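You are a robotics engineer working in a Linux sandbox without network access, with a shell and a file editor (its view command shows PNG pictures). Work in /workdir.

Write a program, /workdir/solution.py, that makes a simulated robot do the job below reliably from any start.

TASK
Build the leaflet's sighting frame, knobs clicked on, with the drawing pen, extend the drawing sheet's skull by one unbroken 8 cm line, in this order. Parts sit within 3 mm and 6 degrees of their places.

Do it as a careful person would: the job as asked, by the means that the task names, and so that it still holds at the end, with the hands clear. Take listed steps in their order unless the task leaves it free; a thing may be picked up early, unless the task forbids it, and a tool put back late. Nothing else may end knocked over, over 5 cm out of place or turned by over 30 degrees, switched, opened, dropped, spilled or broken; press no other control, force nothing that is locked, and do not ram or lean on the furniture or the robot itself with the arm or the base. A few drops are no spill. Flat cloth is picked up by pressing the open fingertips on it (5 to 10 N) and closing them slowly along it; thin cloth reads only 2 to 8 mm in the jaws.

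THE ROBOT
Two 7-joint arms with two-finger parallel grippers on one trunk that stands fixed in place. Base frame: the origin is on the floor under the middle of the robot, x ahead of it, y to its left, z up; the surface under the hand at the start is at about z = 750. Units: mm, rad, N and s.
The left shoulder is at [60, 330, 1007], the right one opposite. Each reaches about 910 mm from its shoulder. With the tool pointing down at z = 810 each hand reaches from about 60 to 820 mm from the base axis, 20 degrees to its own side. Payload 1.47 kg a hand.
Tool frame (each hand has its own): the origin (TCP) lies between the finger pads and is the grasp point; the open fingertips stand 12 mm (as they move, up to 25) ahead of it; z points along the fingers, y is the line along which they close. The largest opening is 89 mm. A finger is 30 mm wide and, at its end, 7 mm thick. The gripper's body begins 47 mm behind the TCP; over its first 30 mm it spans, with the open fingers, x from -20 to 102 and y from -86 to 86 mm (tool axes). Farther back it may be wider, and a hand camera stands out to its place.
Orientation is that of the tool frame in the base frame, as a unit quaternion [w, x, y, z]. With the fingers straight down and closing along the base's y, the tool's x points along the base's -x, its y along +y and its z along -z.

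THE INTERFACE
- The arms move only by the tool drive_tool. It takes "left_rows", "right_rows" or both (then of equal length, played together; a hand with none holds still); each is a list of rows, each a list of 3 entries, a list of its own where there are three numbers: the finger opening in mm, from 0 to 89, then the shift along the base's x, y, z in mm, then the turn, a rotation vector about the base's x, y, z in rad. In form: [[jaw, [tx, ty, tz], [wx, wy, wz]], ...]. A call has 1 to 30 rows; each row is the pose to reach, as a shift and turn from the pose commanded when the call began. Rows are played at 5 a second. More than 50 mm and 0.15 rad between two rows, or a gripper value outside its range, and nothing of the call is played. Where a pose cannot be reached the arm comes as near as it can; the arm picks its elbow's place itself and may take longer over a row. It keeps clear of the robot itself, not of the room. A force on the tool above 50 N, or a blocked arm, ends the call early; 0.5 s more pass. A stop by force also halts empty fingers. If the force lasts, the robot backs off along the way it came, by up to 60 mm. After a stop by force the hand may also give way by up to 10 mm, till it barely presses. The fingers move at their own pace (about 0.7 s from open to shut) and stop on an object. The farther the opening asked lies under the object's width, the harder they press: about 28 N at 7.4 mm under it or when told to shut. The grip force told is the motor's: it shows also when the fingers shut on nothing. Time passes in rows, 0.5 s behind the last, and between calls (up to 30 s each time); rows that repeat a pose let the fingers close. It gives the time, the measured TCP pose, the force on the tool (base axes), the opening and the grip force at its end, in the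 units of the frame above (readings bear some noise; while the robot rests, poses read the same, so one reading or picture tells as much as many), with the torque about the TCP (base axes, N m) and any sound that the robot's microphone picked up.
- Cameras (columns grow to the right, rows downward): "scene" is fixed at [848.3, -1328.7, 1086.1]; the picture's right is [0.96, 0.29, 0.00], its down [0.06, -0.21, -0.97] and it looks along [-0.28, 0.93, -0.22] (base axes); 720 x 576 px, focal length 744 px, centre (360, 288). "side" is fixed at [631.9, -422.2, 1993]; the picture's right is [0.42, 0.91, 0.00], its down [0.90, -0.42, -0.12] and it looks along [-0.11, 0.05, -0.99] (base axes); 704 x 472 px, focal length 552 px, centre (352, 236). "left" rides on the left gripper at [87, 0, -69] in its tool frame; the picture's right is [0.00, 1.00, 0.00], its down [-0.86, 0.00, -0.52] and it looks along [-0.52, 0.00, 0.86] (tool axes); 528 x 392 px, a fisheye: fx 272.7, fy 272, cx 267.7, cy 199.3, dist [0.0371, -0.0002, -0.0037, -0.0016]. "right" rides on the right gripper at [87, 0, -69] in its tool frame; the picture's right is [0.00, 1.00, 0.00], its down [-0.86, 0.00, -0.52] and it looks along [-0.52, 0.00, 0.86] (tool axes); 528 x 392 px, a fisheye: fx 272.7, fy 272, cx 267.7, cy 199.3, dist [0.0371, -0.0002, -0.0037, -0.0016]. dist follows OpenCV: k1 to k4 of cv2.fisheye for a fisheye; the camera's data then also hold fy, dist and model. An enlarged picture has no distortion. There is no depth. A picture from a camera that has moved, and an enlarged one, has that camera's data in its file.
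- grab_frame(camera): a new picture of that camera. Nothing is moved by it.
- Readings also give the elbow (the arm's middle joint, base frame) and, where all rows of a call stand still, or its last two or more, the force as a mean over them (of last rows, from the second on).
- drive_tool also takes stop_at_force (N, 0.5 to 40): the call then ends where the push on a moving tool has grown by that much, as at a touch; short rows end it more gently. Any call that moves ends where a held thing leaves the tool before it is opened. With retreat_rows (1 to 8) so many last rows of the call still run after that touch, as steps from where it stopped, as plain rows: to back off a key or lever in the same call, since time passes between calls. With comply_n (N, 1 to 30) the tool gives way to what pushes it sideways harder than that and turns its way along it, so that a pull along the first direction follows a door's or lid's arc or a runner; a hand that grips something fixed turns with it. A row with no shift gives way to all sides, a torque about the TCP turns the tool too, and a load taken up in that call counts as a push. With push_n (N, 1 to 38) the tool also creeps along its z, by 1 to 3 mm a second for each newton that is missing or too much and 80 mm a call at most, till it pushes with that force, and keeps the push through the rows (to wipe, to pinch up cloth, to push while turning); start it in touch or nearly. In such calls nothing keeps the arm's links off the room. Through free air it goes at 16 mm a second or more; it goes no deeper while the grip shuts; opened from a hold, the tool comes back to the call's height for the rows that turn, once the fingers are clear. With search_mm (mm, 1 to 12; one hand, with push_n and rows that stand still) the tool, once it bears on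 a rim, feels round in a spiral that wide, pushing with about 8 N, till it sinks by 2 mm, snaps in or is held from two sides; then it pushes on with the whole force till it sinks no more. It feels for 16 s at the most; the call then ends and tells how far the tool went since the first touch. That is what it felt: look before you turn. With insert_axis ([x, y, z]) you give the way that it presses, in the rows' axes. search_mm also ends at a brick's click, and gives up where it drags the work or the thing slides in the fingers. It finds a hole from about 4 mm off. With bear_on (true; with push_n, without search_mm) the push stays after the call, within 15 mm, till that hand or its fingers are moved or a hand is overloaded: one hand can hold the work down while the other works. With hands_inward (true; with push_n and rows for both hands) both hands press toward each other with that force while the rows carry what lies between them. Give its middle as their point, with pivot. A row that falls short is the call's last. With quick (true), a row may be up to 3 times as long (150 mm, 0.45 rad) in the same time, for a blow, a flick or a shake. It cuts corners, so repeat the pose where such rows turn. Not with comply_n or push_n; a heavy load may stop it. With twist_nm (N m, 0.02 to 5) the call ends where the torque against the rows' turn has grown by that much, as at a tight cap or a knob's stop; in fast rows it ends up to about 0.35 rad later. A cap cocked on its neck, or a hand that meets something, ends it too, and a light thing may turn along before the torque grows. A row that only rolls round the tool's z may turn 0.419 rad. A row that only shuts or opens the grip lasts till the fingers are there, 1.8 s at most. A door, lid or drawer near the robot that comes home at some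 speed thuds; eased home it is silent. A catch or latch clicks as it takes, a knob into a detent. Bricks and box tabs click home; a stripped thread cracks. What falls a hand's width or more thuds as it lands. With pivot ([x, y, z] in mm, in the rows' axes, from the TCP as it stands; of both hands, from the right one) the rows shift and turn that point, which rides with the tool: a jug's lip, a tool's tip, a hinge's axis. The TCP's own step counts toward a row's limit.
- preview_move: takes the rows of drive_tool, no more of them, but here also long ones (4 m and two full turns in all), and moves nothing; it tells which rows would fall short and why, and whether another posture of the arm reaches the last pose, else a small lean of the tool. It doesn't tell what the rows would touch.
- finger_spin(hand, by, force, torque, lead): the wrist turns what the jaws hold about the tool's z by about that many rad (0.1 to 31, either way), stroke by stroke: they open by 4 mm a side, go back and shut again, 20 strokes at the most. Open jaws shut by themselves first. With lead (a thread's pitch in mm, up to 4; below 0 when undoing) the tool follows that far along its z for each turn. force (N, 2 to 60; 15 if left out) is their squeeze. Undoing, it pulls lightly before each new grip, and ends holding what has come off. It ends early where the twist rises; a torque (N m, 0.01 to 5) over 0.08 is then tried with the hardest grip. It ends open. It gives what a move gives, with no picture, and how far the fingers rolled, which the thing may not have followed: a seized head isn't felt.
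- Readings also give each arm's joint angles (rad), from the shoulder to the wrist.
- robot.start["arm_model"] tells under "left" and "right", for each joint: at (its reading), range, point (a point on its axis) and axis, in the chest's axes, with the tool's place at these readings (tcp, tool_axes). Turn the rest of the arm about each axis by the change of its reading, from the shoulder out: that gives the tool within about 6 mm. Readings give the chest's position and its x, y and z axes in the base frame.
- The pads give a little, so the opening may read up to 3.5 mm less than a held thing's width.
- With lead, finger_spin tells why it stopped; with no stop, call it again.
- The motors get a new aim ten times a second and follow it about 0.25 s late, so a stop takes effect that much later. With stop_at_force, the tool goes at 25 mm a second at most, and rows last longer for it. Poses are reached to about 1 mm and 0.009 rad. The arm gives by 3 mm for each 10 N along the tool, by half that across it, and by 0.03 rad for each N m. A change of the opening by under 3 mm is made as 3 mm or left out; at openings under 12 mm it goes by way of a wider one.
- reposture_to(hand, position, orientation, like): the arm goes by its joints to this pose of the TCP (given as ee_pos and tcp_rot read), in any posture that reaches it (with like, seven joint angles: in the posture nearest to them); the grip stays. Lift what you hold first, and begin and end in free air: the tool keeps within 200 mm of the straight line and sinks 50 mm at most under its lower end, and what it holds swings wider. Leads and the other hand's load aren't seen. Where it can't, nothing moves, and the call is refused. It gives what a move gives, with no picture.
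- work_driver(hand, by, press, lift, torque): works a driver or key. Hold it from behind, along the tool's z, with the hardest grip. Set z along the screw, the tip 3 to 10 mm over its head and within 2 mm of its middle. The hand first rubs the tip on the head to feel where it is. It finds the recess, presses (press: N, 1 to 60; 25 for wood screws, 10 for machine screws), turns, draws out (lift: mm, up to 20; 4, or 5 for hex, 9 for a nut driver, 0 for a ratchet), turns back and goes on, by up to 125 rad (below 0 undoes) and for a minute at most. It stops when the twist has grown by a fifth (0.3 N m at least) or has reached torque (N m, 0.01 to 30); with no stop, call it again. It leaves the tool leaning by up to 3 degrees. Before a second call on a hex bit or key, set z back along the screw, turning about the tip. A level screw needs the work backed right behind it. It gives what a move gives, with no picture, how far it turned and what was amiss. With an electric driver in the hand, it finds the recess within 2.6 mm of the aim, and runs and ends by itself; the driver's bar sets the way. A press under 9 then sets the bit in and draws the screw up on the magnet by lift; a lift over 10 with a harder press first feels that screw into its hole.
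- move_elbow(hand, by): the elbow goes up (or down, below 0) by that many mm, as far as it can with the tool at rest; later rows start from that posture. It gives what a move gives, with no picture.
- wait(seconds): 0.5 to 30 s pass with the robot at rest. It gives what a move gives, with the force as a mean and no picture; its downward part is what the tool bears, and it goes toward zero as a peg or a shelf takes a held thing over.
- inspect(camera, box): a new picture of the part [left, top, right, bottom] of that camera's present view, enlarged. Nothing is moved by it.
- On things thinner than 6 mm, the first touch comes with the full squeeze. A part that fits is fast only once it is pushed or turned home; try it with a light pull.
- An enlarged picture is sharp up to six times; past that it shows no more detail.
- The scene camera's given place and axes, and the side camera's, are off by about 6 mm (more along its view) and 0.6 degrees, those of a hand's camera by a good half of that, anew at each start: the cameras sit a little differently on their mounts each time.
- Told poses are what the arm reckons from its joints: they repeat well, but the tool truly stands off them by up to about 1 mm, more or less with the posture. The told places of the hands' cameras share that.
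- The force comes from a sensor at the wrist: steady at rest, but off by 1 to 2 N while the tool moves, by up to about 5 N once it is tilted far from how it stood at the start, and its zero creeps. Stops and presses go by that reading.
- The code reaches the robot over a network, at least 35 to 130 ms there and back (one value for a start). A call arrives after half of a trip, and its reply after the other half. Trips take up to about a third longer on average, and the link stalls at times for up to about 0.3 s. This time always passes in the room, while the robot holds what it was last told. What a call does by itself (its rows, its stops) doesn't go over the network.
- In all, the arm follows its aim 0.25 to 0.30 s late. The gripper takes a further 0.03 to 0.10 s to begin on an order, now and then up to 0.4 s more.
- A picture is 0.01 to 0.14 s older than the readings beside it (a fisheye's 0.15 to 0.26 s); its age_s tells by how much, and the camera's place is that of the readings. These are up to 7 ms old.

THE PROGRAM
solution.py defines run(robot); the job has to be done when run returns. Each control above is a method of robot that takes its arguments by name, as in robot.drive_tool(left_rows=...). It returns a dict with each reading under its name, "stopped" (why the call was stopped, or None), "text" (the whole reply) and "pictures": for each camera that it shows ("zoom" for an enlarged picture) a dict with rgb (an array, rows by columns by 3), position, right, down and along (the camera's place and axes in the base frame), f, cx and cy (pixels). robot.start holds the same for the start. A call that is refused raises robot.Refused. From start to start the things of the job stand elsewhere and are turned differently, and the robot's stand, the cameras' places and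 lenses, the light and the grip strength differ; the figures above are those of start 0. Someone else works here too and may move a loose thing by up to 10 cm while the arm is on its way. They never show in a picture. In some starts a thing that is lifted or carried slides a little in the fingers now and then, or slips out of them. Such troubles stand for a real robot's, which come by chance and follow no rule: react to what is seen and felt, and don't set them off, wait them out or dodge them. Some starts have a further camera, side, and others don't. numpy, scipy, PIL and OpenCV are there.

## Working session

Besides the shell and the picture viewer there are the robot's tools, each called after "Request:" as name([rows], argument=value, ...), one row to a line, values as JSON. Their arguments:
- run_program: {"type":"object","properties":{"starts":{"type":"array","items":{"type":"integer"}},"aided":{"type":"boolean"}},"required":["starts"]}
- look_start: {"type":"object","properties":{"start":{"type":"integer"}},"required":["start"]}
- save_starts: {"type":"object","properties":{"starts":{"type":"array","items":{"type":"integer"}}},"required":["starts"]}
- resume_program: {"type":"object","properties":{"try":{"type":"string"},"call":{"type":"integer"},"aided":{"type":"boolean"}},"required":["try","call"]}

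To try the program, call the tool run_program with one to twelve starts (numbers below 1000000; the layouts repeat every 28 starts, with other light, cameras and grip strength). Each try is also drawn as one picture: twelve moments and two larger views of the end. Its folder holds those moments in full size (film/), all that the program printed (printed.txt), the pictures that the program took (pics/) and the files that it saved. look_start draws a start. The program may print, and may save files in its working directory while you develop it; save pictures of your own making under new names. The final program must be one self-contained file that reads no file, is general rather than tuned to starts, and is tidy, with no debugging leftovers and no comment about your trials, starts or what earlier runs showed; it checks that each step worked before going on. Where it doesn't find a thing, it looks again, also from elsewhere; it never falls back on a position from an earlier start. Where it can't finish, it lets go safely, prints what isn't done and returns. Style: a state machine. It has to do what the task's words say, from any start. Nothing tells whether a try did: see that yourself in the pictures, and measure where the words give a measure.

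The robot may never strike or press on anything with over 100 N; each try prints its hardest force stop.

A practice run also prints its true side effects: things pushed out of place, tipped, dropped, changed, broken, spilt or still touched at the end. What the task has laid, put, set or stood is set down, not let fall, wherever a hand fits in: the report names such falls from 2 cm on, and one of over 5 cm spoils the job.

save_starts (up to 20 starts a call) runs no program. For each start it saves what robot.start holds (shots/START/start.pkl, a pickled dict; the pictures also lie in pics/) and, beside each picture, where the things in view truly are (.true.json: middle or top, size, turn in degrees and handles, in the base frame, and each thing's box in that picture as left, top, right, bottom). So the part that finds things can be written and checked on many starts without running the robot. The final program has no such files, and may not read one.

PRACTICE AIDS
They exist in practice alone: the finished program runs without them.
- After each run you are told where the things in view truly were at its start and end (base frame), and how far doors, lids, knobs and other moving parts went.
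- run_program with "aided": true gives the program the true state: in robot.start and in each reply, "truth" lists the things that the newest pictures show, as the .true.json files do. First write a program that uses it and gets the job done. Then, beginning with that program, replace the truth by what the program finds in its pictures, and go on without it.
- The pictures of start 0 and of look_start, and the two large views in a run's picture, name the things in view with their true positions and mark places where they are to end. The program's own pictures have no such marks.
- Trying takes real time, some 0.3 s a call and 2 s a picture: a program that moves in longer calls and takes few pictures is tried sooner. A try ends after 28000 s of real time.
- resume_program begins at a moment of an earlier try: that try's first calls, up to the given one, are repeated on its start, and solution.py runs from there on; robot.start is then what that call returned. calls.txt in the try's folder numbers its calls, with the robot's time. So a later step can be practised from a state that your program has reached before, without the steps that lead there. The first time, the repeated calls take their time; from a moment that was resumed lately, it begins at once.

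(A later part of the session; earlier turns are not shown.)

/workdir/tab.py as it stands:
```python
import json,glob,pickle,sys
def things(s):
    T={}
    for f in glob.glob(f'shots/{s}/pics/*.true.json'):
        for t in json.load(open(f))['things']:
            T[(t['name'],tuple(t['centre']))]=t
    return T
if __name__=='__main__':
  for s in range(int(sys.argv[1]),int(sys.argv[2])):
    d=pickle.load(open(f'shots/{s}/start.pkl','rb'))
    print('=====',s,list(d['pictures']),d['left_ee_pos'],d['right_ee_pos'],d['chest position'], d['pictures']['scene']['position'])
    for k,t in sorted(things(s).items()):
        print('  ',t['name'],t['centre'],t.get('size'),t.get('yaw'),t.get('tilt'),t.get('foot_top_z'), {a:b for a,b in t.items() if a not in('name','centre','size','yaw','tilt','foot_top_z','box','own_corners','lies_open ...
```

```bash
cd /workdir; cat > tab2.py <<'E'
from tab import *
import numpy as np
for s in range(30):
    d=pickle.load(open(f'shots/{s}/start.pkl','rb'))
    T=things(s)
    g=lambda n:[t for k,t in sorted(T.items()) if t['name']==n]
    f=lambda n:' '.join('(%d,%d,%d|%s)'%(*t['centre'],t.get('yaw')) for t in g(n))
    b=g('frame board')[0]; a=np.radians(b['yaw']); R=np.array([[np.cos(a),-np.sin(a)],[np.sin(a),np.cos(a)]])
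    loose=[(t['name'],t['centre'],t['yaw']) for t in T.values() if t['name'] in('post knob','sight sleeve','peep sight','sight rod','grooved post','bottom rail','top rail','grid pane') and (t['foot_top_z'][0]<752 or t['tilt']>5)]
    print(s,'side' in d['pictures'],'base',f('frame base'),'board',f('frame board'),'pen',f('drawing pen'),'cap',f('pen cap'),'sheet',f('drawing sheet'),'leaf',f('frame leaflet'),loose)
names=set()
for s in range(30):
    names|={t['name'] for t in things(s).values()}
print(names)
import collections
L=collections.defaultdict(list)
for s in range(30):
    T=things(s)
    b=[t for t in T.values() if t['name']=='frame board'][0]; a=np.radians(b['yaw']); R=np.array([[np.cos(a),-np.sin(a)],[np.sin(a),np.cos(a)]])
    for t in T.values():
        if t['name'] in('post knob','sight sleeve','peep sight','sight rod','grooved post','bottom rail','top rail','grid pane') and t['foot_top_z'][0]>752:
            p=R.T@(np.array(t['centre'][:2])-b['centre'][:2])
            L[(t['name'],round(p[0]/10),)].append([*p,t['yaw']-b['yaw']])
for k,v in sorted(L.items()): print(k,len(v),np.mean(v,0).round(1),np.std(v,0).round(1))
E
python3 tab2.py
```

```text
0 True base (391,-287,761|0.0) board (375,66,764|-79.0) pen (697,-75,756|-173.0) cap (690,-16,758|-173.0) sheet (700,-204,750|None) leaf  [('sight sleeve', [464.0, -183.0, 770.0], -40.0)]
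1 True base (399,-132,761|-180.0) board (402,176,764|-92.0) pen (697,75,756|-173.0) cap  sheet (700,-54,750|None) leaf (350,-520,883|-94.0) [('post knob', [230.0, -38.0, 760.0], -105.0)]
2 True base (448,-197,761|3.0) board (405,149,764|-96.0) pen (747,-25,756|-173.0) cap  sheet (750,-154,750|None) leaf  [('post knob', [314.0, -154.0, 760.0], 81.0)]
3 True base (401,-321,761|0.0) board (398,83,764|-90.0) pen (697,-75,756|-173.0) cap (690,-16,758|-173.0) sheet (700,-204,750|None) leaf  [('post knob', [346.0, -236.0, 760.0], 3.0)]
4 True base (384,-175,761|-104.0) board (375,191,764|-94.0) pen (697,25,756|-173.0) cap  sheet (700,-104,750|None) leaf  []
5 True base (313,-270,761|-87.0) board (367,89,764|-95.0) pen (697,-25,756|-173.0) cap (690,34,758|-173.0) sheet (700,-154,750|None) leaf  [('sight sleeve', [434.0, -265.0, 770.0], 81.0), ('post knob', [289.0, -145.0, 760.0], -179.0)]
6 True base (429,-284,761|-23.0) board (433,59,764|-97.0) pen (747,-75,756|-173.0) cap  sheet (750,-204,750|None) leaf (394,-627,883|-89.0) [('sight sleeve', [282.0, -185.0, 770.0], 1.0)]
7 True base (425,-335,761|-80.0) board (444,14,764|-97.0) pen (742,-125,756|180.0) cap  sheet (750,-254,750|None) leaf  []
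8 True base (434,-244,761|-73.0) board (433,98,764|-86.0) pen (747,-24,756|-173.0) cap (740,34,758|-173.0) sheet (750,-154,750|None) leaf  [('sight sleeve', [304.0, -213.0, 770.0], -143.0), ('post knob', [323.0, -159.0, 760.0], -103.0)]
9 True base (356,-121,761|-82.0) board (375,228,764|-92.0) pen (697,75,756|-173.0) cap (690,134,758|-173.0) sheet (700,-54,750|None) leaf  []
10 True base (393,-190,761|-88.0) board (403,148,764|-92.0) pen (697,25,756|-173.0) cap  sheet (700,-104,750|None) leaf (378,-535,883|-93.0) [('sight sleeve', [255.0, -119.0, 770.0], -156.0)]
11 True base (391,-263,761|2.0) board (369,92,764|-91.0) pen (697,-25,756|-173.0) cap (690,34,758|-173.0) sheet (700,-154,750|None) leaf  [('sight sleeve', [241.0, -173.0, 770.0], 56.0)]
12 True base (441,-235,761|-11.0) board (415,132,764|-84.0) pen (747,-25,756|-173.0) cap (740,34,758|-173.0) sheet (750,-154,750|None) leaf  []
13 True base (421,-176,761|-91.0) board (376,181,764|-90.0) pen (690,51,756|-180.0) cap (690,110,758|-180.0) sheet (700,-104,750|None) leaf  []
14 True base (442,-142,761|-23.0) board (408,241,764|-97.0) pen (747,75,756|-173.0) cap (740,134,758|-173.0) sheet (750,-54,750|None) leaf  []
15 True base (449,-226,761|-80.0) board (419,90,764|-88.0) pen (747,-25,756|-173.0) cap  sheet (750,-154,750|None) leaf (423,-586,883|-95.0) []
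16 True base (443,-290,761|6.0) board (390,111,764|-90.0) pen (742,-10,756|-177.0) cap  sheet (750,-154,750|None) leaf (422,-616,883|-91.0) [('sight sleeve', [279.0, -142.0, 770.0], -175.0), ('post knob', [326.0, -135.0, 760.0], -112.0)]
17 True base (397,-297,761|-82.0) board (421,47,764|-91.0) pen (747,-75,756|-173.0) cap  sheet (750,-204,750|None) leaf  []
18 True base (429,-227,761|-175.0) board (375,147,764|-102.0) pen (695,49,756|-179.0) cap (694,108,758|-179.0) sheet (700,-104,750|None) leaf  [('sight sleeve', [298.0, -196.0, 770.0], 173.0)]
19 True base (419,-177,761|-78.0) board (378,187,764|-98.0) pen (697,25,756|-173.0) cap (690,84,758|-173.0) sheet (700,-104,750|None) leaf  [('sight sleeve', [246.0, -93.0, 770.0], -156.0), ('post knob', [325.0, -82.0, 760.0], -97.0)]
20 True base (424,-238,761|11.0) board (351,71,764|-85.0) pen (697,-25,756|-173.0) cap  sheet (700,-154,750|None) leaf  [('post knob', [241.0, -149.0, 760.0], 120.0)]
21 True base (355,-258,761|-54.0) board (365,79,764|-80.0) pen (693,-71,756|-178.0) cap (691,-12,758|-178.0) sheet (700,-204,750|None) leaf  []
22 True base (351,-230,761|157.0) board (377,108,764|-79.0) pen (697,-25,756|-173.0) cap (690,34,758|-173.0) sheet (700,-154,750|None) leaf  []
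23 True base (365,-233,761|-86.0) board (355,120,764|-91.0) pen (697,-25,756|-173.0) cap (690,34,758|-173.0) sheet (700,-154,750|None) leaf  []
24 True base (442,-188,761|-87.0) board (450,139,764|-92.0) pen (745,-24,756|-179.0) cap (744,35,758|-179.0) sheet (750,-154,750|None) leaf  [('sight sleeve', [307.0, -221.0, 770.0], -68.0)]
25 True base (407,-253,761|-80.0) board (372,96,764|-98.0) pen (697,-25,756|-173.0) cap  sheet (700,-154,750|None) leaf  [('post knob', [265.0, -144.0, 760.0], 6.0)]
26 True base (435,-189,761|-84.0) board (394,169,764|-90.0) pen (747,25,756|-173.0) cap  sheet (750,-104,750|None) leaf  []
27 True base (401,-301,761|-73.0) board (438,54,764|-84.0) pen (745,-48,756|180.0) cap (745,11,758|180.0) sheet (750,-204,750|None) leaf  []
28 True base (391,-287,761|0.0) board (375,66,764|-79.0) pen (697,-75,756|-173.0) cap (690,-16,758|-173.0) sheet (700,-204,750|None) leaf  [('sight sleeve', [464.0, -183.0, 770.0], -40.0)]
29 True base (399,-132,761|-180.0) board (402,176,764|-92.0) pen (697,75,756|-173.0) cap (690,134,758|-173.0) sheet (700,-54,750|None) leaf  [('post knob', [230.0, -38.0, 760.0], -105.0)]
{'peep sight', 'graphite pencil', 'grooved post', 'bottom rail', 'pen cap', 'buff packing paper', 'grid pane', 'sight rod', 'dip pen', 'sight sleeve', 'post knob', 'drawing sheet', 'brown wrapping paper', 'top rail', 'frame leaflet', 'frame board', 'frame base', 'drawing pen'}
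('bottom rail', -9) 30 [-90.1 -54.8   0. ] [0.3 0.6 0. ]
('grid pane', -9) 14 [-85.5  78.    0. ] [0.4 0.4 0. ]
('grid pane', -8) 16 [-84.6  78.6   0. ] [0.3 0.5 0. ]
('grooved post', 5) 11 [54.5 80.3  0. ] [0.3 0.6 0. ]
('grooved post', 6) 19 [55.4 79.8  0. ] [0.3 0.5 0. ]
('grooved post', 13) 30 [130.   79.9   0. ] [0.6 0.9 0. ]
('peep sight', 2) 30 [ 19.9 -75.    0. ] [0.5 0.4 0. ]
('post knob', 8) 30 [ 79.9 -60.    0. ] [0.3 0.8 0. ]
('post knob', 14) 20 [139.8 -60.3   0. ] [0.4 1.  0. ]
('sight rod', 7) 30 [70.1 15.   0. ] [0.4 0.6 0. ]
('sight sleeve', 13) 7 [134.5  15.6   0. ] [0.3 0.7 0. ]
('sight sleeve', 14) 12 [135.3  14.6   0. ] [0.3 0.6 0. ]
('top rail', -8) 30 [-80.   10.2   0. ] [0.4 0.5 0. ]
```

```bash
cd /workdir; python3 - <<'E'
from PIL import Image
import pickle, numpy as np
ims=[]
W=Image.new('RGB',(704*3,472*3))
for i,s in enumerate([2,4,5,6,7,9,13,16,22]):
    d=pickle.load(open(f'shots/{s}/start.pkl','rb'))
    im=Image.fromarray(d['pictures']['side']['rgb']); print(im.size)
    W.paste(im.resize((704,472)),((i%3)*704,(i//3)*472))
W.save('m.png')
for s in range(30):
    d=pickle.load(open(f'shots/{s}/start.pkl','rb'))
    print(s,[(c,p['rgb'].shape[:2],p['f'],p.get('model'),p['position'].round().tolist() if c in('scene','side') else '') for c,p in d['pictures'].items()], d['left_ee_pos'],d['right_ee_pos'])
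E
```

```text
(704, 472)
(704, 472)
(704, 472)
(704, 472)
(704, 472)
(704, 472)
(704, 472)
(704, 472)
(704, 472)
0 [('scene', (576, 720), 744.2, None, [848.0, -1329.0, 1086.0]), ('right', (392, 528), 272.7, 'fisheye', ''), ('left', (392, 528), 272.7, 'fisheye', ''), ('side', (472, 704), 552.0, None, [632.0, -422.0, 1993.0])] [516.1, 79.7, 1092.3] [385.3, -255.8, 1091.8]
1 [('scene', (576, 720), 791.3, None, [944.0, -1449.0, 1234.0]), ('right', (392, 528), 272.7, 'fisheye', ''), ('left', (392, 528), 272.7, 'fisheye', ''), ('side', (472, 704), 648.4, None, [349.0, -153.0, 2281.0])] [390.3, 247.9, 1101.4] [431.4, -167.6, 1035.3]
2 [('scene', (576, 720), 757.4, None, [907.0, -1144.0, 1213.0]), ('right', (392, 528), 272.7, 'fisheye', ''), ('left', (392, 528), 272.7, 'fisheye', ''), ('side', (472, 704), 495.5, None, [832.0, -70.0, 1949.0])] [490.4, 212.0, 1001.2] [410.4, -214.6, 1077.9]
3 [('scene', (576, 720), 791.3, None, [890.0, 724.0, 1149.0]), ('right', (392, 528), 272.7, 'fisheye', ''), ('left', (392, 528), 272.7, 'fisheye', ''), ('side', (472, 704), 554.7, None, [900.0, -297.0, 1941.0])] [454.2, 85.8, 1045.2] [440.3, -325.1, 1013.3]
4 [('scene', (576, 720), 727.3, None, [234.0, 812.0, 1108.0]), ('right', (392, 528), 272.7, 'fisheye', ''), ('left', (392, 528), 272.7, 'fisheye', ''), ('side', (472, 704), 648.4, None, [1040.0, -890.0, 2046.0])] [434.6, 255.4, 1038.8] [375.1, -111.6, 1071.4]
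5 [('scene', (576, 720), 695.3, None, [130.0, 653.0, 1179.0]), ('right', (392, 528), 272.7, 'fisheye', ''), ('left', (392, 528), 272.7, 'fisheye', ''), ('side', (472, 704), 506.4, None, [846.0, -1011.0, 1622.0])] [445.7, 123.8, 1026.1] [398.9, -233.4, 1047.2]
6 [('scene', (576, 720), 791.3, None, [932.0, 691.0, 1132.0]), ('right', (392, 528), 272.7, 'fisheye', ''), ('left', (392, 528), 272.7, 'fisheye', ''), ('side', (472, 704), 530.6, None, [1020.0, -360.0, 1875.0])] [381.6, 88.0, 1100.8] [442.0, -243.1, 1046.4]
7 [('scene', (576, 720), 791.3, None, [895.0, -1674.0, 1172.0]), ('right', (392, 528), 272.7, 'fisheye', ''), ('left', (392, 528), 272.7, 'fisheye', ''), ('side', (472, 704), 610.6, None, [1031.0, -512.0, 1885.0])] [387.7, 54.4, 1061.7] [361.2, -289.1, 1101.7]
8 [('scene', (576, 720), 682.6, None, [122.0, 641.0, 1268.0]), ('right', (392, 528), 272.7, 'fisheye', ''), ('left', (392, 528), 272.7, 'fisheye', ''), ('side', (472, 704), 512.7, None, [-6.0, -1099.0, 1251.0])] [434.7, 160.1, 1002.8] [347.1, -181.1, 1099.5]
9 [('scene', (576, 720), 700.2, None, [857.0, -1079.0, 1249.0]), ('right', (392, 528), 272.7, 'fisheye', ''), ('left', (392, 528), 272.7, 'fisheye', ''), ('side', (472, 704), 648.4, None, [1030.0, -415.0, 2226.0])] [401.0, 231.0, 1067.0] [384.1, -80.0, 1066.3]
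10 [('scene', (576, 720), 601.5, None, [1086.0, -1042.0, 1174.0]), ('right', (392, 528), 272.7, 'fisheye', ''), ('left', (392, 528), 272.7, 'fisheye', ''), ('side', (472, 704), 589.3, None, [847.0, -450.0, 1880.0])] [403.6, 226.3, 1032.3] [413.2, -208.7, 1085.7]
11 [('scene', (576, 720), 791.3, None, [-287.0, 229.0, 1230.0]), ('right', (392, 528), 272.7, 'fisheye', ''), ('left', (392, 528), 272.7, 'fisheye', ''), ('side', (472, 704), 549.0, None, [983.0, -243.0, 1893.0])] [437.4, 152.1, 1004.9] [433.5, -250.9, 1082.9]
12 [('scene', (576, 720), 676.5, None, [1142.0, 630.0, 1362.0]), ('right', (392, 528), 272.7, 'fisheye', ''), ('left', (392, 528), 272.7, 'fisheye', ''), ('side', (472, 704), 440.0, None, [762.0, -429.0, 1970.0])] [429.9, 172.5, 1025.9] [360.4, -152.1, 1090.2]
13 [('scene', (576, 720), 611.9, None, [1093.0, -1051.0, 1344.0]), ('right', (392, 528), 272.7, 'fisheye', ''), ('left', (392, 528), 272.7, 'fisheye', ''), ('side', (472, 704), 512.1, None, [962.0, 51.0, 1916.0])] [411.1, 212.9, 1041.6] [435.2, -157.6, 1039.1]
14 [('scene', (576, 720), 667.3, None, [1044.0, -1075.0, 1166.0]), ('right', (392, 528), 272.7, 'fisheye', ''), ('left', (392, 528), 272.7, 'fisheye', ''), ('side', (472, 704), 538.0, None, [981.0, -180.0, 1943.0])] [446.0, 277.8, 1034.9] [450.2, -107.7, 1039.3]
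15 [('scene', (576, 720), 703.4, None, [648.0, 657.0, 1275.0]), ('right', (392, 528), 272.7, 'fisheye', ''), ('left', (392, 528), 272.7, 'fisheye', ''), ('side', (472, 704), 648.4, None, [-125.0, -1009.0, 1077.0])] [368.3, 133.5, 1074.3] [400.4, -232.8, 1089.8]
16 [('scene', (576, 720), 679.9, None, [103.0, 574.0, 1354.0]), ('right', (392, 528), 272.7, 'fisheye', ''), ('left', (392, 528), 272.7, 'fisheye', ''), ('side', (472, 704), 583.7, None, [1032.0, -698.0, 1794.0])] [438.0, 146.9, 1003.7] [471.2, -318.7, 1051.7]
17 [('scene', (576, 720), 644.3, None, [1079.0, -1173.0, 1303.0]), ('right', (392, 528), 272.7, 'fisheye', ''), ('left', (392, 528), 272.7, 'fisheye', ''), ('side', (472, 704), 375.4, None, [847.0, -121.0, 1943.0])] [380.9, 92.0, 1079.7] [380.9, -263.1, 1066.1]
18 [('scene', (576, 720), 640.3, None, [215.0, 704.0, 1312.0]), ('right', (392, 528), 272.7, 'fisheye', ''), ('left', (392, 528), 272.7, 'fisheye', ''), ('side', (472, 704), 545.4, None, [1008.0, -62.0, 1900.0])] [408.0, 218.2, 1037.8] [413.9, -206.5, 1094.2]
19 [('scene', (576, 720), 635.0, None, [962.0, -1090.0, 1308.0]), ('right', (392, 528), 272.7, 'fisheye', ''), ('left', (392, 528), 272.7, 'fisheye', ''), ('side', (472, 704), 592.2, None, [935.0, -142.0, 1930.0])] [447.4, 241.7, 1009.9] [375.3, -112.1, 1083.2]
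20 [('scene', (576, 720), 699.0, None, [907.0, -1261.0, 1090.0]), ('right', (392, 528), 272.7, 'fisheye', ''), ('left', (392, 528), 272.7, 'fisheye', ''), ('side', (472, 704), 522.8, None, [1005.0, -237.0, 1894.0])] [373.0, 120.2, 1084.9] [485.7, -255.4, 992.2]
21 [('scene', (576, 720), 791.3, None, [870.0, 1060.0, 1269.0]), ('right', (392, 528), 272.7, 'fisheye', ''), ('left', (392, 528), 272.7, 'fisheye', ''), ('side', (472, 704), 648.4, None, [1075.0, 471.0, 1504.0])] [449.6, 109.8, 1014.2] [411.2, -211.7, 1042.4]
22 [('scene', (576, 720), 658.6, None, [978.0, -1142.0, 1299.0]), ('right', (392, 528), 272.7, 'fisheye', ''), ('left', (392, 528), 272.7, 'fisheye', ''), ('side', (472, 704), 616.0, None, [942.0, -403.0, 1902.0])] [448.4, 114.3, 998.6] [365.8, -139.7, 1097.3]
23 [('scene', (576, 720), 620.6, None, [1091.0, -1176.0, 1079.0]), ('right', (392, 528), 272.7, 'fisheye', ''), ('left', (392, 528), 272.7, 'fisheye', ''), ('side', (472, 704), 603.2, None, [792.0, -432.0, 1963.0])] [432.6, 164.9, 1051.6] [365.7, -140.2, 1099.3]
24 [('scene', (576, 720), 598.6, None, [1135.0, -1036.0, 1280.0]), ('right', (392, 528), 272.7, 'fisheye', ''), ('left', (392, 528), 272.7, 'fisheye', ''), ('side', (472, 704), 602.5, None, [839.0, -423.0, 1916.0])] [436.6, 154.3, 998.7] [362.6, -147.9, 1084.9]
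25 [('scene', (576, 720), 683.7, None, [927.0, -1182.0, 1290.0]), ('right', (392, 528), 272.7, 'fisheye', ''), ('left', (392, 528), 272.7, 'fisheye', ''), ('side', (472, 704), 458.6, None, [814.0, -271.0, 1959.0])] [383.1, 80.9, 1056.4] [483.6, -249.6, 1002.8]
26 [('scene', (576, 720), 631.8, None, [1138.0, -1116.0, 1212.0]), ('right', (392, 528), 272.7, 'fisheye', ''), ('left', (392, 528), 272.7, 'fisheye', ''), ('side', (472, 704), 394.4, None, [742.0, -360.0, 1991.0])] [364.0, 144.8, 1081.7] [379.7, -95.9, 1074.6]
27 [('scene', (576, 720), 611.1, None, [1102.0, -1154.0, 1262.0]), ('right', (392, 528), 272.7, 'fisheye', ''), ('left', (392, 528), 272.7, 'fisheye', ''), ('side', (472, 704), 548.7, None, [1006.0, -342.0, 1900.0])] [444.7, 128.7, 1058.7] [375.5, -270.9, 1095.7]
28 [('scene', (576, 720), 604.7, None, [880.0, 693.0, 1251.0]), ('right', (392, 528), 272.7, 'fisheye', ''), ('left', (392, 528), 272.7, 'fisheye', ''), ('side', (472, 704), 584.0, None, [968.0, -368.0, 1938.0])] [450.6, 104.7, 1021.1] [394.9, -240.8, 1060.6]
29 [('scene', (576, 720), 612.7, None, [975.0, -1086.0, 1117.0]), ('right', (392, 528), 272.7, 'fisheye', ''), ('left', (392, 528), 272.7, 'fisheye', ''), ('side', (472, 704), 480.7, None, [889.0, -95.0, 1901.0])] [418.0, 199.2, 1079.2] [450.8, -104.2, 1029.5]
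```

View /workdir/m.png

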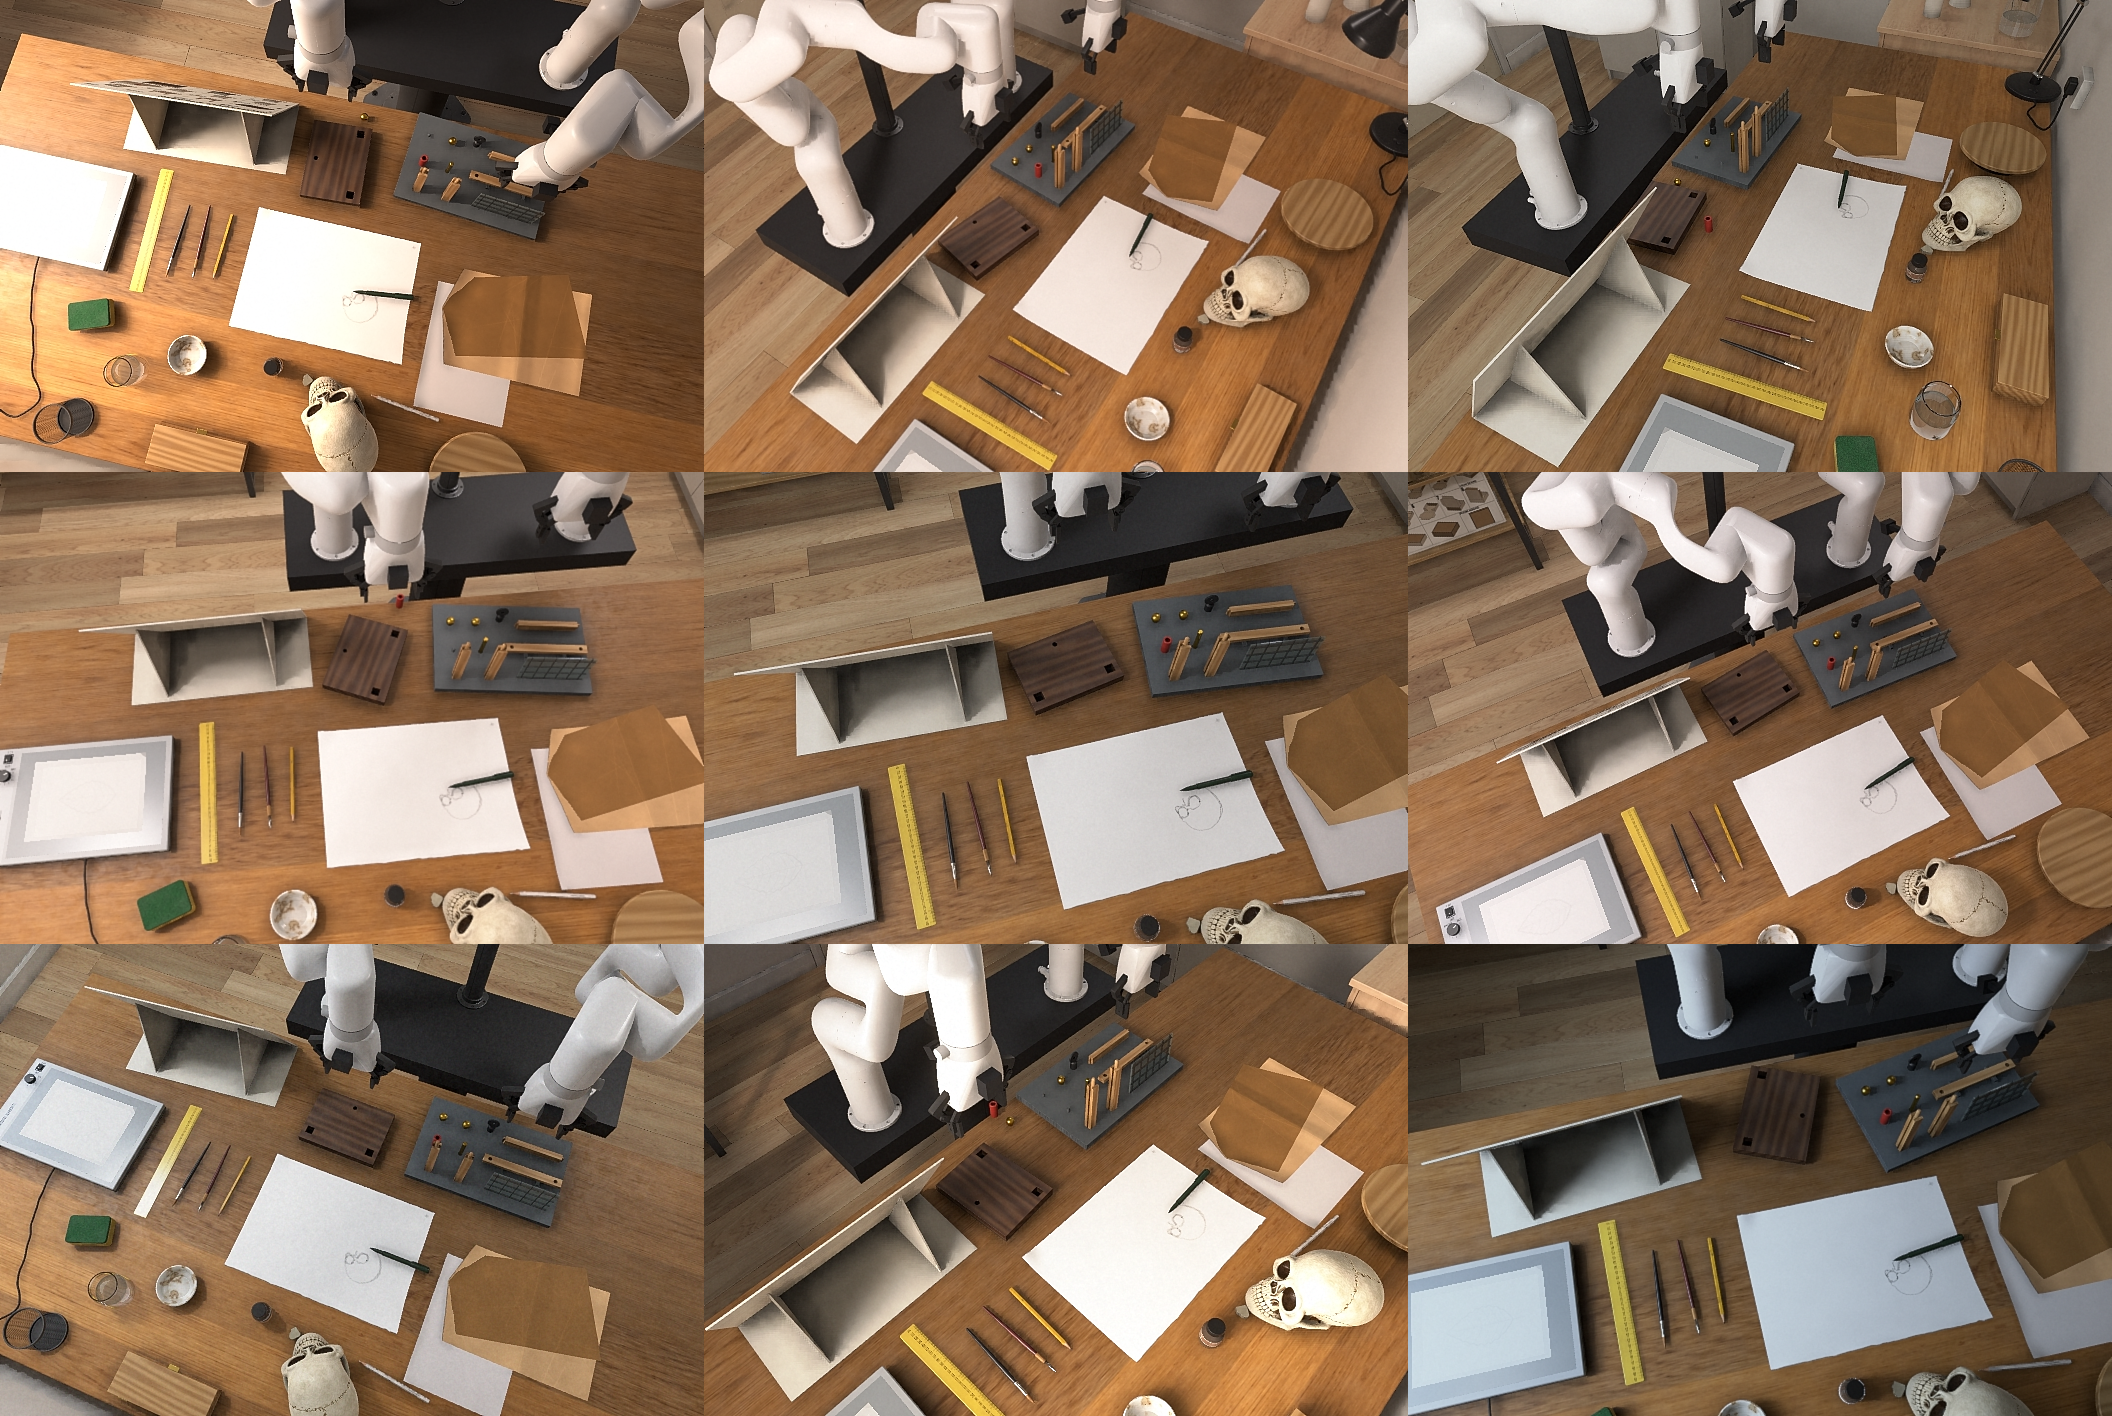

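```bash
mkdir -p /workdir/dev; cd /workdir; cat > dev/lib0.py <<'E'
import numpy as np, cv2
from scipy.spatial.transform import Rotation as Rot
from PIL import Image
def q2R(q): return Rot.from_quat([q[1],q[2],q[3],q[0]]).as_matrix()
def rv(v): return Rot.from_rotvec(v).as_matrix()
def Rz(a): return rv([0,0,a])
DOWN=np.diag([-1.,1,-1])
class Bot:
    def __init__(s,robot):
        s.r=robot; s.last=robot.start
        s.cmd={h:(np.array(s.last[h+'_ee_pos'],float),q2R(s.last[h+'_tcp_rot'])) for h in('left','right')}
        s.jaw={h:s.last[h+'_gripper_width'] for h in ('left','right')}
    def pose(s,h): return np.array(s.last[h+'_ee_pos'],float),q2R(s.last[h+'_tcp_rot'])
    def go(s,h,p,R=None,jaw=None,step=40,**kw):
        p0,R0=s.cmd[h]; p=np.array(p,float)
        if R is None:R=R0
        if jaw is not None: s.jaw[h]=jaw
        w=Rot.from_matrix(R@R0.T).as_rotvec()
        n=int(max(1,np.ceil(np.linalg.norm(p-p0)/step),np.ceil(np.linalg.norm(w)/0.14)))
        k=0
        while k<n:
            m=min(30,n-k)
            rows=[[float(s.jaw[h]),((p-p0)*(i+1)/n).tolist(),(w*(i+1)/n).tolist()] for i in range(m)]
            s.last=s.r.drive_tool(**{h+'_rows':rows},**kw); k+=m
            if s.last['stopped']:
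                s.cmd[h]=s.pose(h); print(s.last['text']); return s.last
        s.cmd[h]=(p,R)
        return s.last
def project(pic,P):
    d=np.atleast_2d(P)-pic['position']
    x,y,z=d@pic['right'],d@pic['down'],d@pic['along']
    if pic.get('model')=='fisheye':
        r=np.hypot(x,y); t=np.arctan2(r,z); k=pic['dist']
        td=t*(1+k[0]*t**2+k[1]*t**4+k[2]*t**6+k[3]*t**8); sc=td/np.maximum(r,1e-9)
        return np.c_[pic['cx']+pic['f']*x*sc,pic['cy']+pic['fy']*y*sc]
    return np.c_[pic['cx']+pic['f']*x/z,pic['cy']+pic['f']*y/z]
def zoom(b,cam,pic,P,half):
    u,v=project(pic,P)[0]
    H,W=pic['rgb'].shape[:2]
    hv=half*H/W
    box=[int(max(0,u-half)),int(max(0,v-hv)),int(min(W,u+half)),int(min(H,v+hv))]
    return b.r.inspect(camera=cam,box=box)
E
cat dev/lib0.py > solution.py; cat >> solution.py <<'E'
def run(robot):
    b=Bot(robot)
    r=b.go('right',[300,-560,1150])
    print(r['text']); print({k:(v if k!='pictures' else list(v)) for k,v in r.items() if k not in('text','truth')})
    r=b.go('right',[170,-640,1100],rv([0,-0.3,0])@DOWN)
    print(r['text'])
    pic=robot.grab_frame(camera='right')['pictures']['right']
    z=zoom(b,'right',pic,[330,-640,883],170)
    print(z['text']); print({k:(v if k!='rgb' else v.shape) for k,v in z['pictures']['zoom'].items()})
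    for dy in(-150,-50,50,150):
        for P in ([350,-640+dy,940],[295,-640+dy,820]):
            zoom(b,'right',pic,P,62)
    r=b.go('right',[300,-400,1150],DOWN)
    r=b.go('right',[350,-287,950],DOWN)
    pic=robot.grab_frame(camera='right')['pictures']['right']
    zoom(b,'right',pic,[391,-287,772],130)
E
```

```text
(no output)
```

Request:
run_program(starts=[0], aided=true)

```text
start 0: the program ran to its end; ended at 11 s after 16 calls; force stops 0; side effects: none; picture: runs/004_start0/film.png
truly, at the start (base frame, mm): frame base middle [391.0, -287.0, 761.0], turned 0.0 degrees; grooved post middle [463.0, 27.0, 836.0], turned -79.0 degrees; grooved post middle [477.0, -47.0, 836.0], turned -79.0 degrees; bottom rail middle [304.0, 144.0, 778.0], turned -79.0 degrees; grid pane middle [436.0, 164.0, 806.0], turned -79.0 degrees; top rail middle [370.0, 146.0, 780.0], turned -79.0 degrees; sight rod middle [402.0, 0.0, 790.0], turned -79.0 degrees; sight sleeve middle [464.0, -183.0, 770.0], turned -40.0 degrees; peep sight middle [305.0, 32.0, 792.0], turned -79.0 degrees; post knob middle [330.0, -24.0, 778.0], turned -79.0 degrees; post knob middle [341.0, -83.0, 778.0], turned -79.0 degrees; drawing pen middle [697.0, -75.0, 756.0], turned -173.0 degrees; drawing sheet middle [700.0, -204.0, 750.0], its own corners [[552.0, 1.0, 750.0], [550.0, -410.0, 758.0], [848.0, -410.0, 754.0], [848.0, 10.0, 754.0]], 100% lying open; frame board middle [375.0, 66.0, 764.0], turned -79.0 degrees; pen cap middle [690.0, -16.0, 758.0], turned -173.0 degrees; brown wrapping paper middle [674.0, 253.0, 752.0], its own corners [[553.0, 365.0, 750.0], [608.0, 141.0, 752.0], [800.0, 129.0, 753.0], [740.0, 434.0, 756.0]], 100% lying open
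truly, at the end (base frame, mm): frame base middle [391.0, -287.0, 761.0], turned 0.0 degrees; grooved post middle [463.0, 27.0, 836.0], turned -79.0 degrees; grooved post middle [477.0, -47.0, 836.0], turned -79.0 degrees; bottom rail middle [304.0, 144.0, 778.0], turned -79.0 degrees; grid pane middle [436.0, 164.0, 806.0], turned -79.0 degrees; top rail middle [370.0, 146.0, 780.0], turned -79.0 degrees; sight rod middle [402.0, 0.0, 790.0], turned -79.0 degrees; sight sleeve middle [464.0, -183.0, 770.0], turned -40.0 degrees; peep sight middle [305.0, 32.0, 792.0], turned -79.0 degrees; post knob middle [330.0, -24.0, 778.0], turned -79.0 degrees; post knob middle [341.0, -83.0, 778.0], turned -79.0 degrees; drawing pen middle [697.0, -75.0, 756.0], turned -173.0 degrees; drawing sheet middle [700.0, -204.0, 750.0], its own corners [[552.0, 1.0, 750.0], [550.0, -410.0, 758.0], [848.0, -410.0, 754.0], [848.0, 10.0, 754.0]], 100% lying open; frame board middle [375.0, 66.0, 764.0], turned -79.0 degrees; pen cap middle [690.0, -16.0, 758.0], turned -173.0 degrees; frame leaflet middle [362.0, -680.0, 883.0], turned -92.0 degrees
5]
left_elbow: [154.0, 298.0, 1288.2]
right_ee_pos: [300.3, -558.8, 1149.5]
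right_tcp_rot: [0.0, 0.0, 1.0, 0.0]
right_contact_force: [-0.2, 0.0, 0.0]
right_ft_torque: [-0.01, -0.03, 0.0]
right_gripper_width: 88.8
right_gripper_force: 0.0
right_joint angles: [1.119, -1.206, -0.693, 1.834, -0.841, 2.215, -2.902]
right_elbow: [-23.0, -578.1, 1149.0]
right joints allow a turn about the tool's z of: [6.283, -0.524]
chest position: [0.0, -0.1, 1007.0]
chest axes: [[1.0, 0.0, 0.0], [0.0, 1.0, 0.0], [0.0, 0.0, 1.0]]
{'stopped': None, 'time_s': 3.2, 'left_ee_pos': [516.1, 79.7, 1092.2], 'left_tcp_rot': [0.0, 0.0, 1.0, 0.0], 'left_contact_force': [-0.4, 0.2, 0.4], 'left_ft_torque': [-0.02, -0.07, 0.0], 'left_gripper_width': 88.8, 'left_gripper_force': 0.0, 'left_joint angles': [0.084, 0.171, 0.473, 1.494, -0.079, 1.496, -2.585], 'left_elbow': [154.0, 298.0, 1288.2], 'right_ee_pos': [300.3, -558.8, 1149.5], 'right_tcp_rot': [0.0, 0.0, 1.0, 0.0], 'right_contact_force': [-0.2, 0.0, 0.0], 'right_ft_torque': [-0.01, -0.03, 0.0], 'right_gripper_width': 88.8, 'right_gripper_force': 0.0, 'right_joint angles': [1.119, -1.206, -0.693, 1.834, -0.841, 2.215, -2.902], 'right_elbow': [-23.0, -578.1, 1149.0], "right joints allow a turn about the tool's z of": [6.283, -0.524], 'chest position': [0.0, -0.1, 1007.0], 'chest axes': [[1.0, 0.0, 0.0], [0.0, 1.0, 0.0], [0.0, 0.0, 1.0]], 'pictures': []}
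time_s: 5.0
left_ee_pos: [516.0, 79.5, 1092.2]
left_tcp_rot: [0.0, 0.001, 1.0, 0.0]
left_contact_force: [-0.1, 0.4, 0.0]
left_ft_torque: [-0.06, -0.02, 0.0]
left_gripper_width: 88.8
left_gripper_force: 0.1
left_joint angles: [0.084, 0.171, 0.473, 1.494, -0.079, 1.496, -2.585]
left_elbow: [154.0, 298.0, 1288.2]
right_ee_pos: [170.8, -639.3, 1100.1]
right_tcp_rot: [0.149, 0.0, 0.989, 0.001]
right_contact_force: [0.1, -0.1, 0.3]
right_ft_torque: [0.02, 0.02, 0.0]
right_gripper_width: 88.8
right_gripper_force: 0.0
right_joint angles: [1.026, -1.82, -0.349, 2.053, -1.08, 2.445, -3.061]
right_elbow: [-77.8, -592.9, 982.1]
right joints allow a turn about the tool's z of: [6.283, -0.175]
chest position: [0.0, -0.1, 1007.0]
chest axes: [[1.0, -0.0001, 0.0], [0.0001, 1.0, 0.0], [0.0, 0.0, 1.0]]
1.24 times; it has an f, cx and cy of its own
{'position': array([  67. , -638.5, 1141. ]), 'right': array([-5.e-04,  1.e+00,  9.e-04]), 'down': array([ 6.624e-01, -3.000e-04,  7.492e-01]), 'along': array([ 0.7492,  0.001 , -0.6624]), 'f': 338.3, 'cx': 267.3, 'cy': 289.3, 'age_s': 0.24, 'rgb': (528, 528, 3)}
```

```bash
cd /workdir/runs/004_start0; ls . pics film; cat calls.txt
```

```text
.:
calls.txt
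film
film.png
pics
printed.txt
solution.py

film:
00_0s.png
01_0s.png
02_5s.png
03_5s.png
04_5s.png
05_5s.png
06_10s.png
07_10s.png
08_10s.png
09_10s.png
10_11s.png
11_11s.png

pics:
000_left.json
000_left.png
000_right.json
000_right.png
000_scene.json
000_scene.png
000_side.json
000_side.png
004_right.json
004_right.png
005_zoom.json
005_zoom.png
006_zoom.json
006_zoom.png
007_zoom.json
007_zoom.png
008_zoom.json
008_zoom.png
009_zoom.json
009_zoom.png
010_zoom.json
010_zoom.png
011_zoom.json
011_zoom.png
012_zoom.json
012_zoom.png
013_zoom.json
013_zoom.png
017_right.json
017_right.png
018_zoom.json
018_zoom.png
1 3.2 s drive_tool
2 5.0 s drive_tool
3 5.1 s grab_frame
4 5.2 s inspect
5 5.2 s inspect
6 5.3 s inspect
7 5.4 s inspect
8 5.5 s inspect
9 5.6 s inspect
10 5.7 s inspect
11 5.8 s inspect
12 5.9 s inspect
13 8.7 s drive_tool
14 10.5 s drive_tool
15 10.6 s grab_frame
16 10.7 s inspect
```

View /workdir/runs/004_start0/film.png

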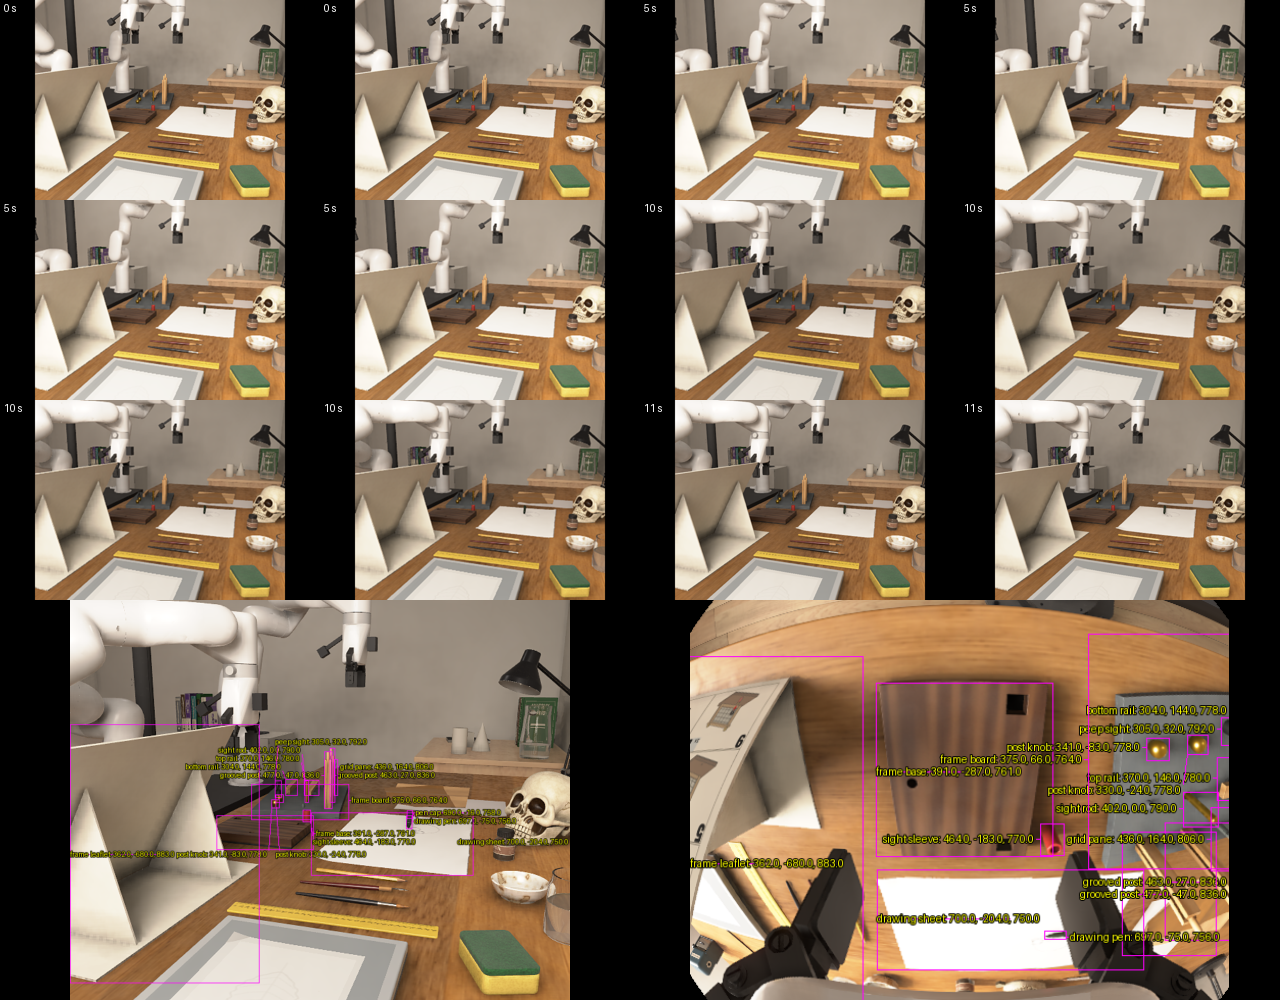

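```bash
cd /workdir; cat > dev/mont.py <<'E'
import sys
from PIL import Image, ImageDraw
def mont(files,out,cols,rot=0,scale=1.0,label=True):
    ims=[Image.open(f).convert('RGB').rotate(rot,expand=True) if isinstance(f,str) else f for f in files]
    ims=[i.resize((int(i.width*scale),int(i.height*scale)),Image.LANCZOS) for i in ims]
    w=max(i.width for i in ims);h=max(i.height for i in ims)
    W=Image.new('RGB',(w*cols,h*((len(ims)+cols-1)//cols)))
    for k,i in enumerate(ims):
        if label and isinstance(files[k],str): ImageDraw.Draw(i).text((3,3),'/'.join(files[k].split('/')[-3:]),fill=(255,0,255))
        W.paste(i,((k%cols)*w,(k//cols)*h))
    W.save(out)
if __name__=='__main__':
    mont(sys.argv[4:],'/workdir/m.png',int(sys.argv[1]),int(sys.argv[2]),float(sys.argv[3]))
E
python3 dev/mont.py 2 180 1.6 runs/004_start0/pics/004_right.png runs/004_start0/pics/005_zoom.png; cp m.png m1.png;  python3 dev/mont.py 4 180 1 runs/004_start0/pics/{012,010,008,006,013,011,009,007}_zoom.png
```

```text
(no output)
```

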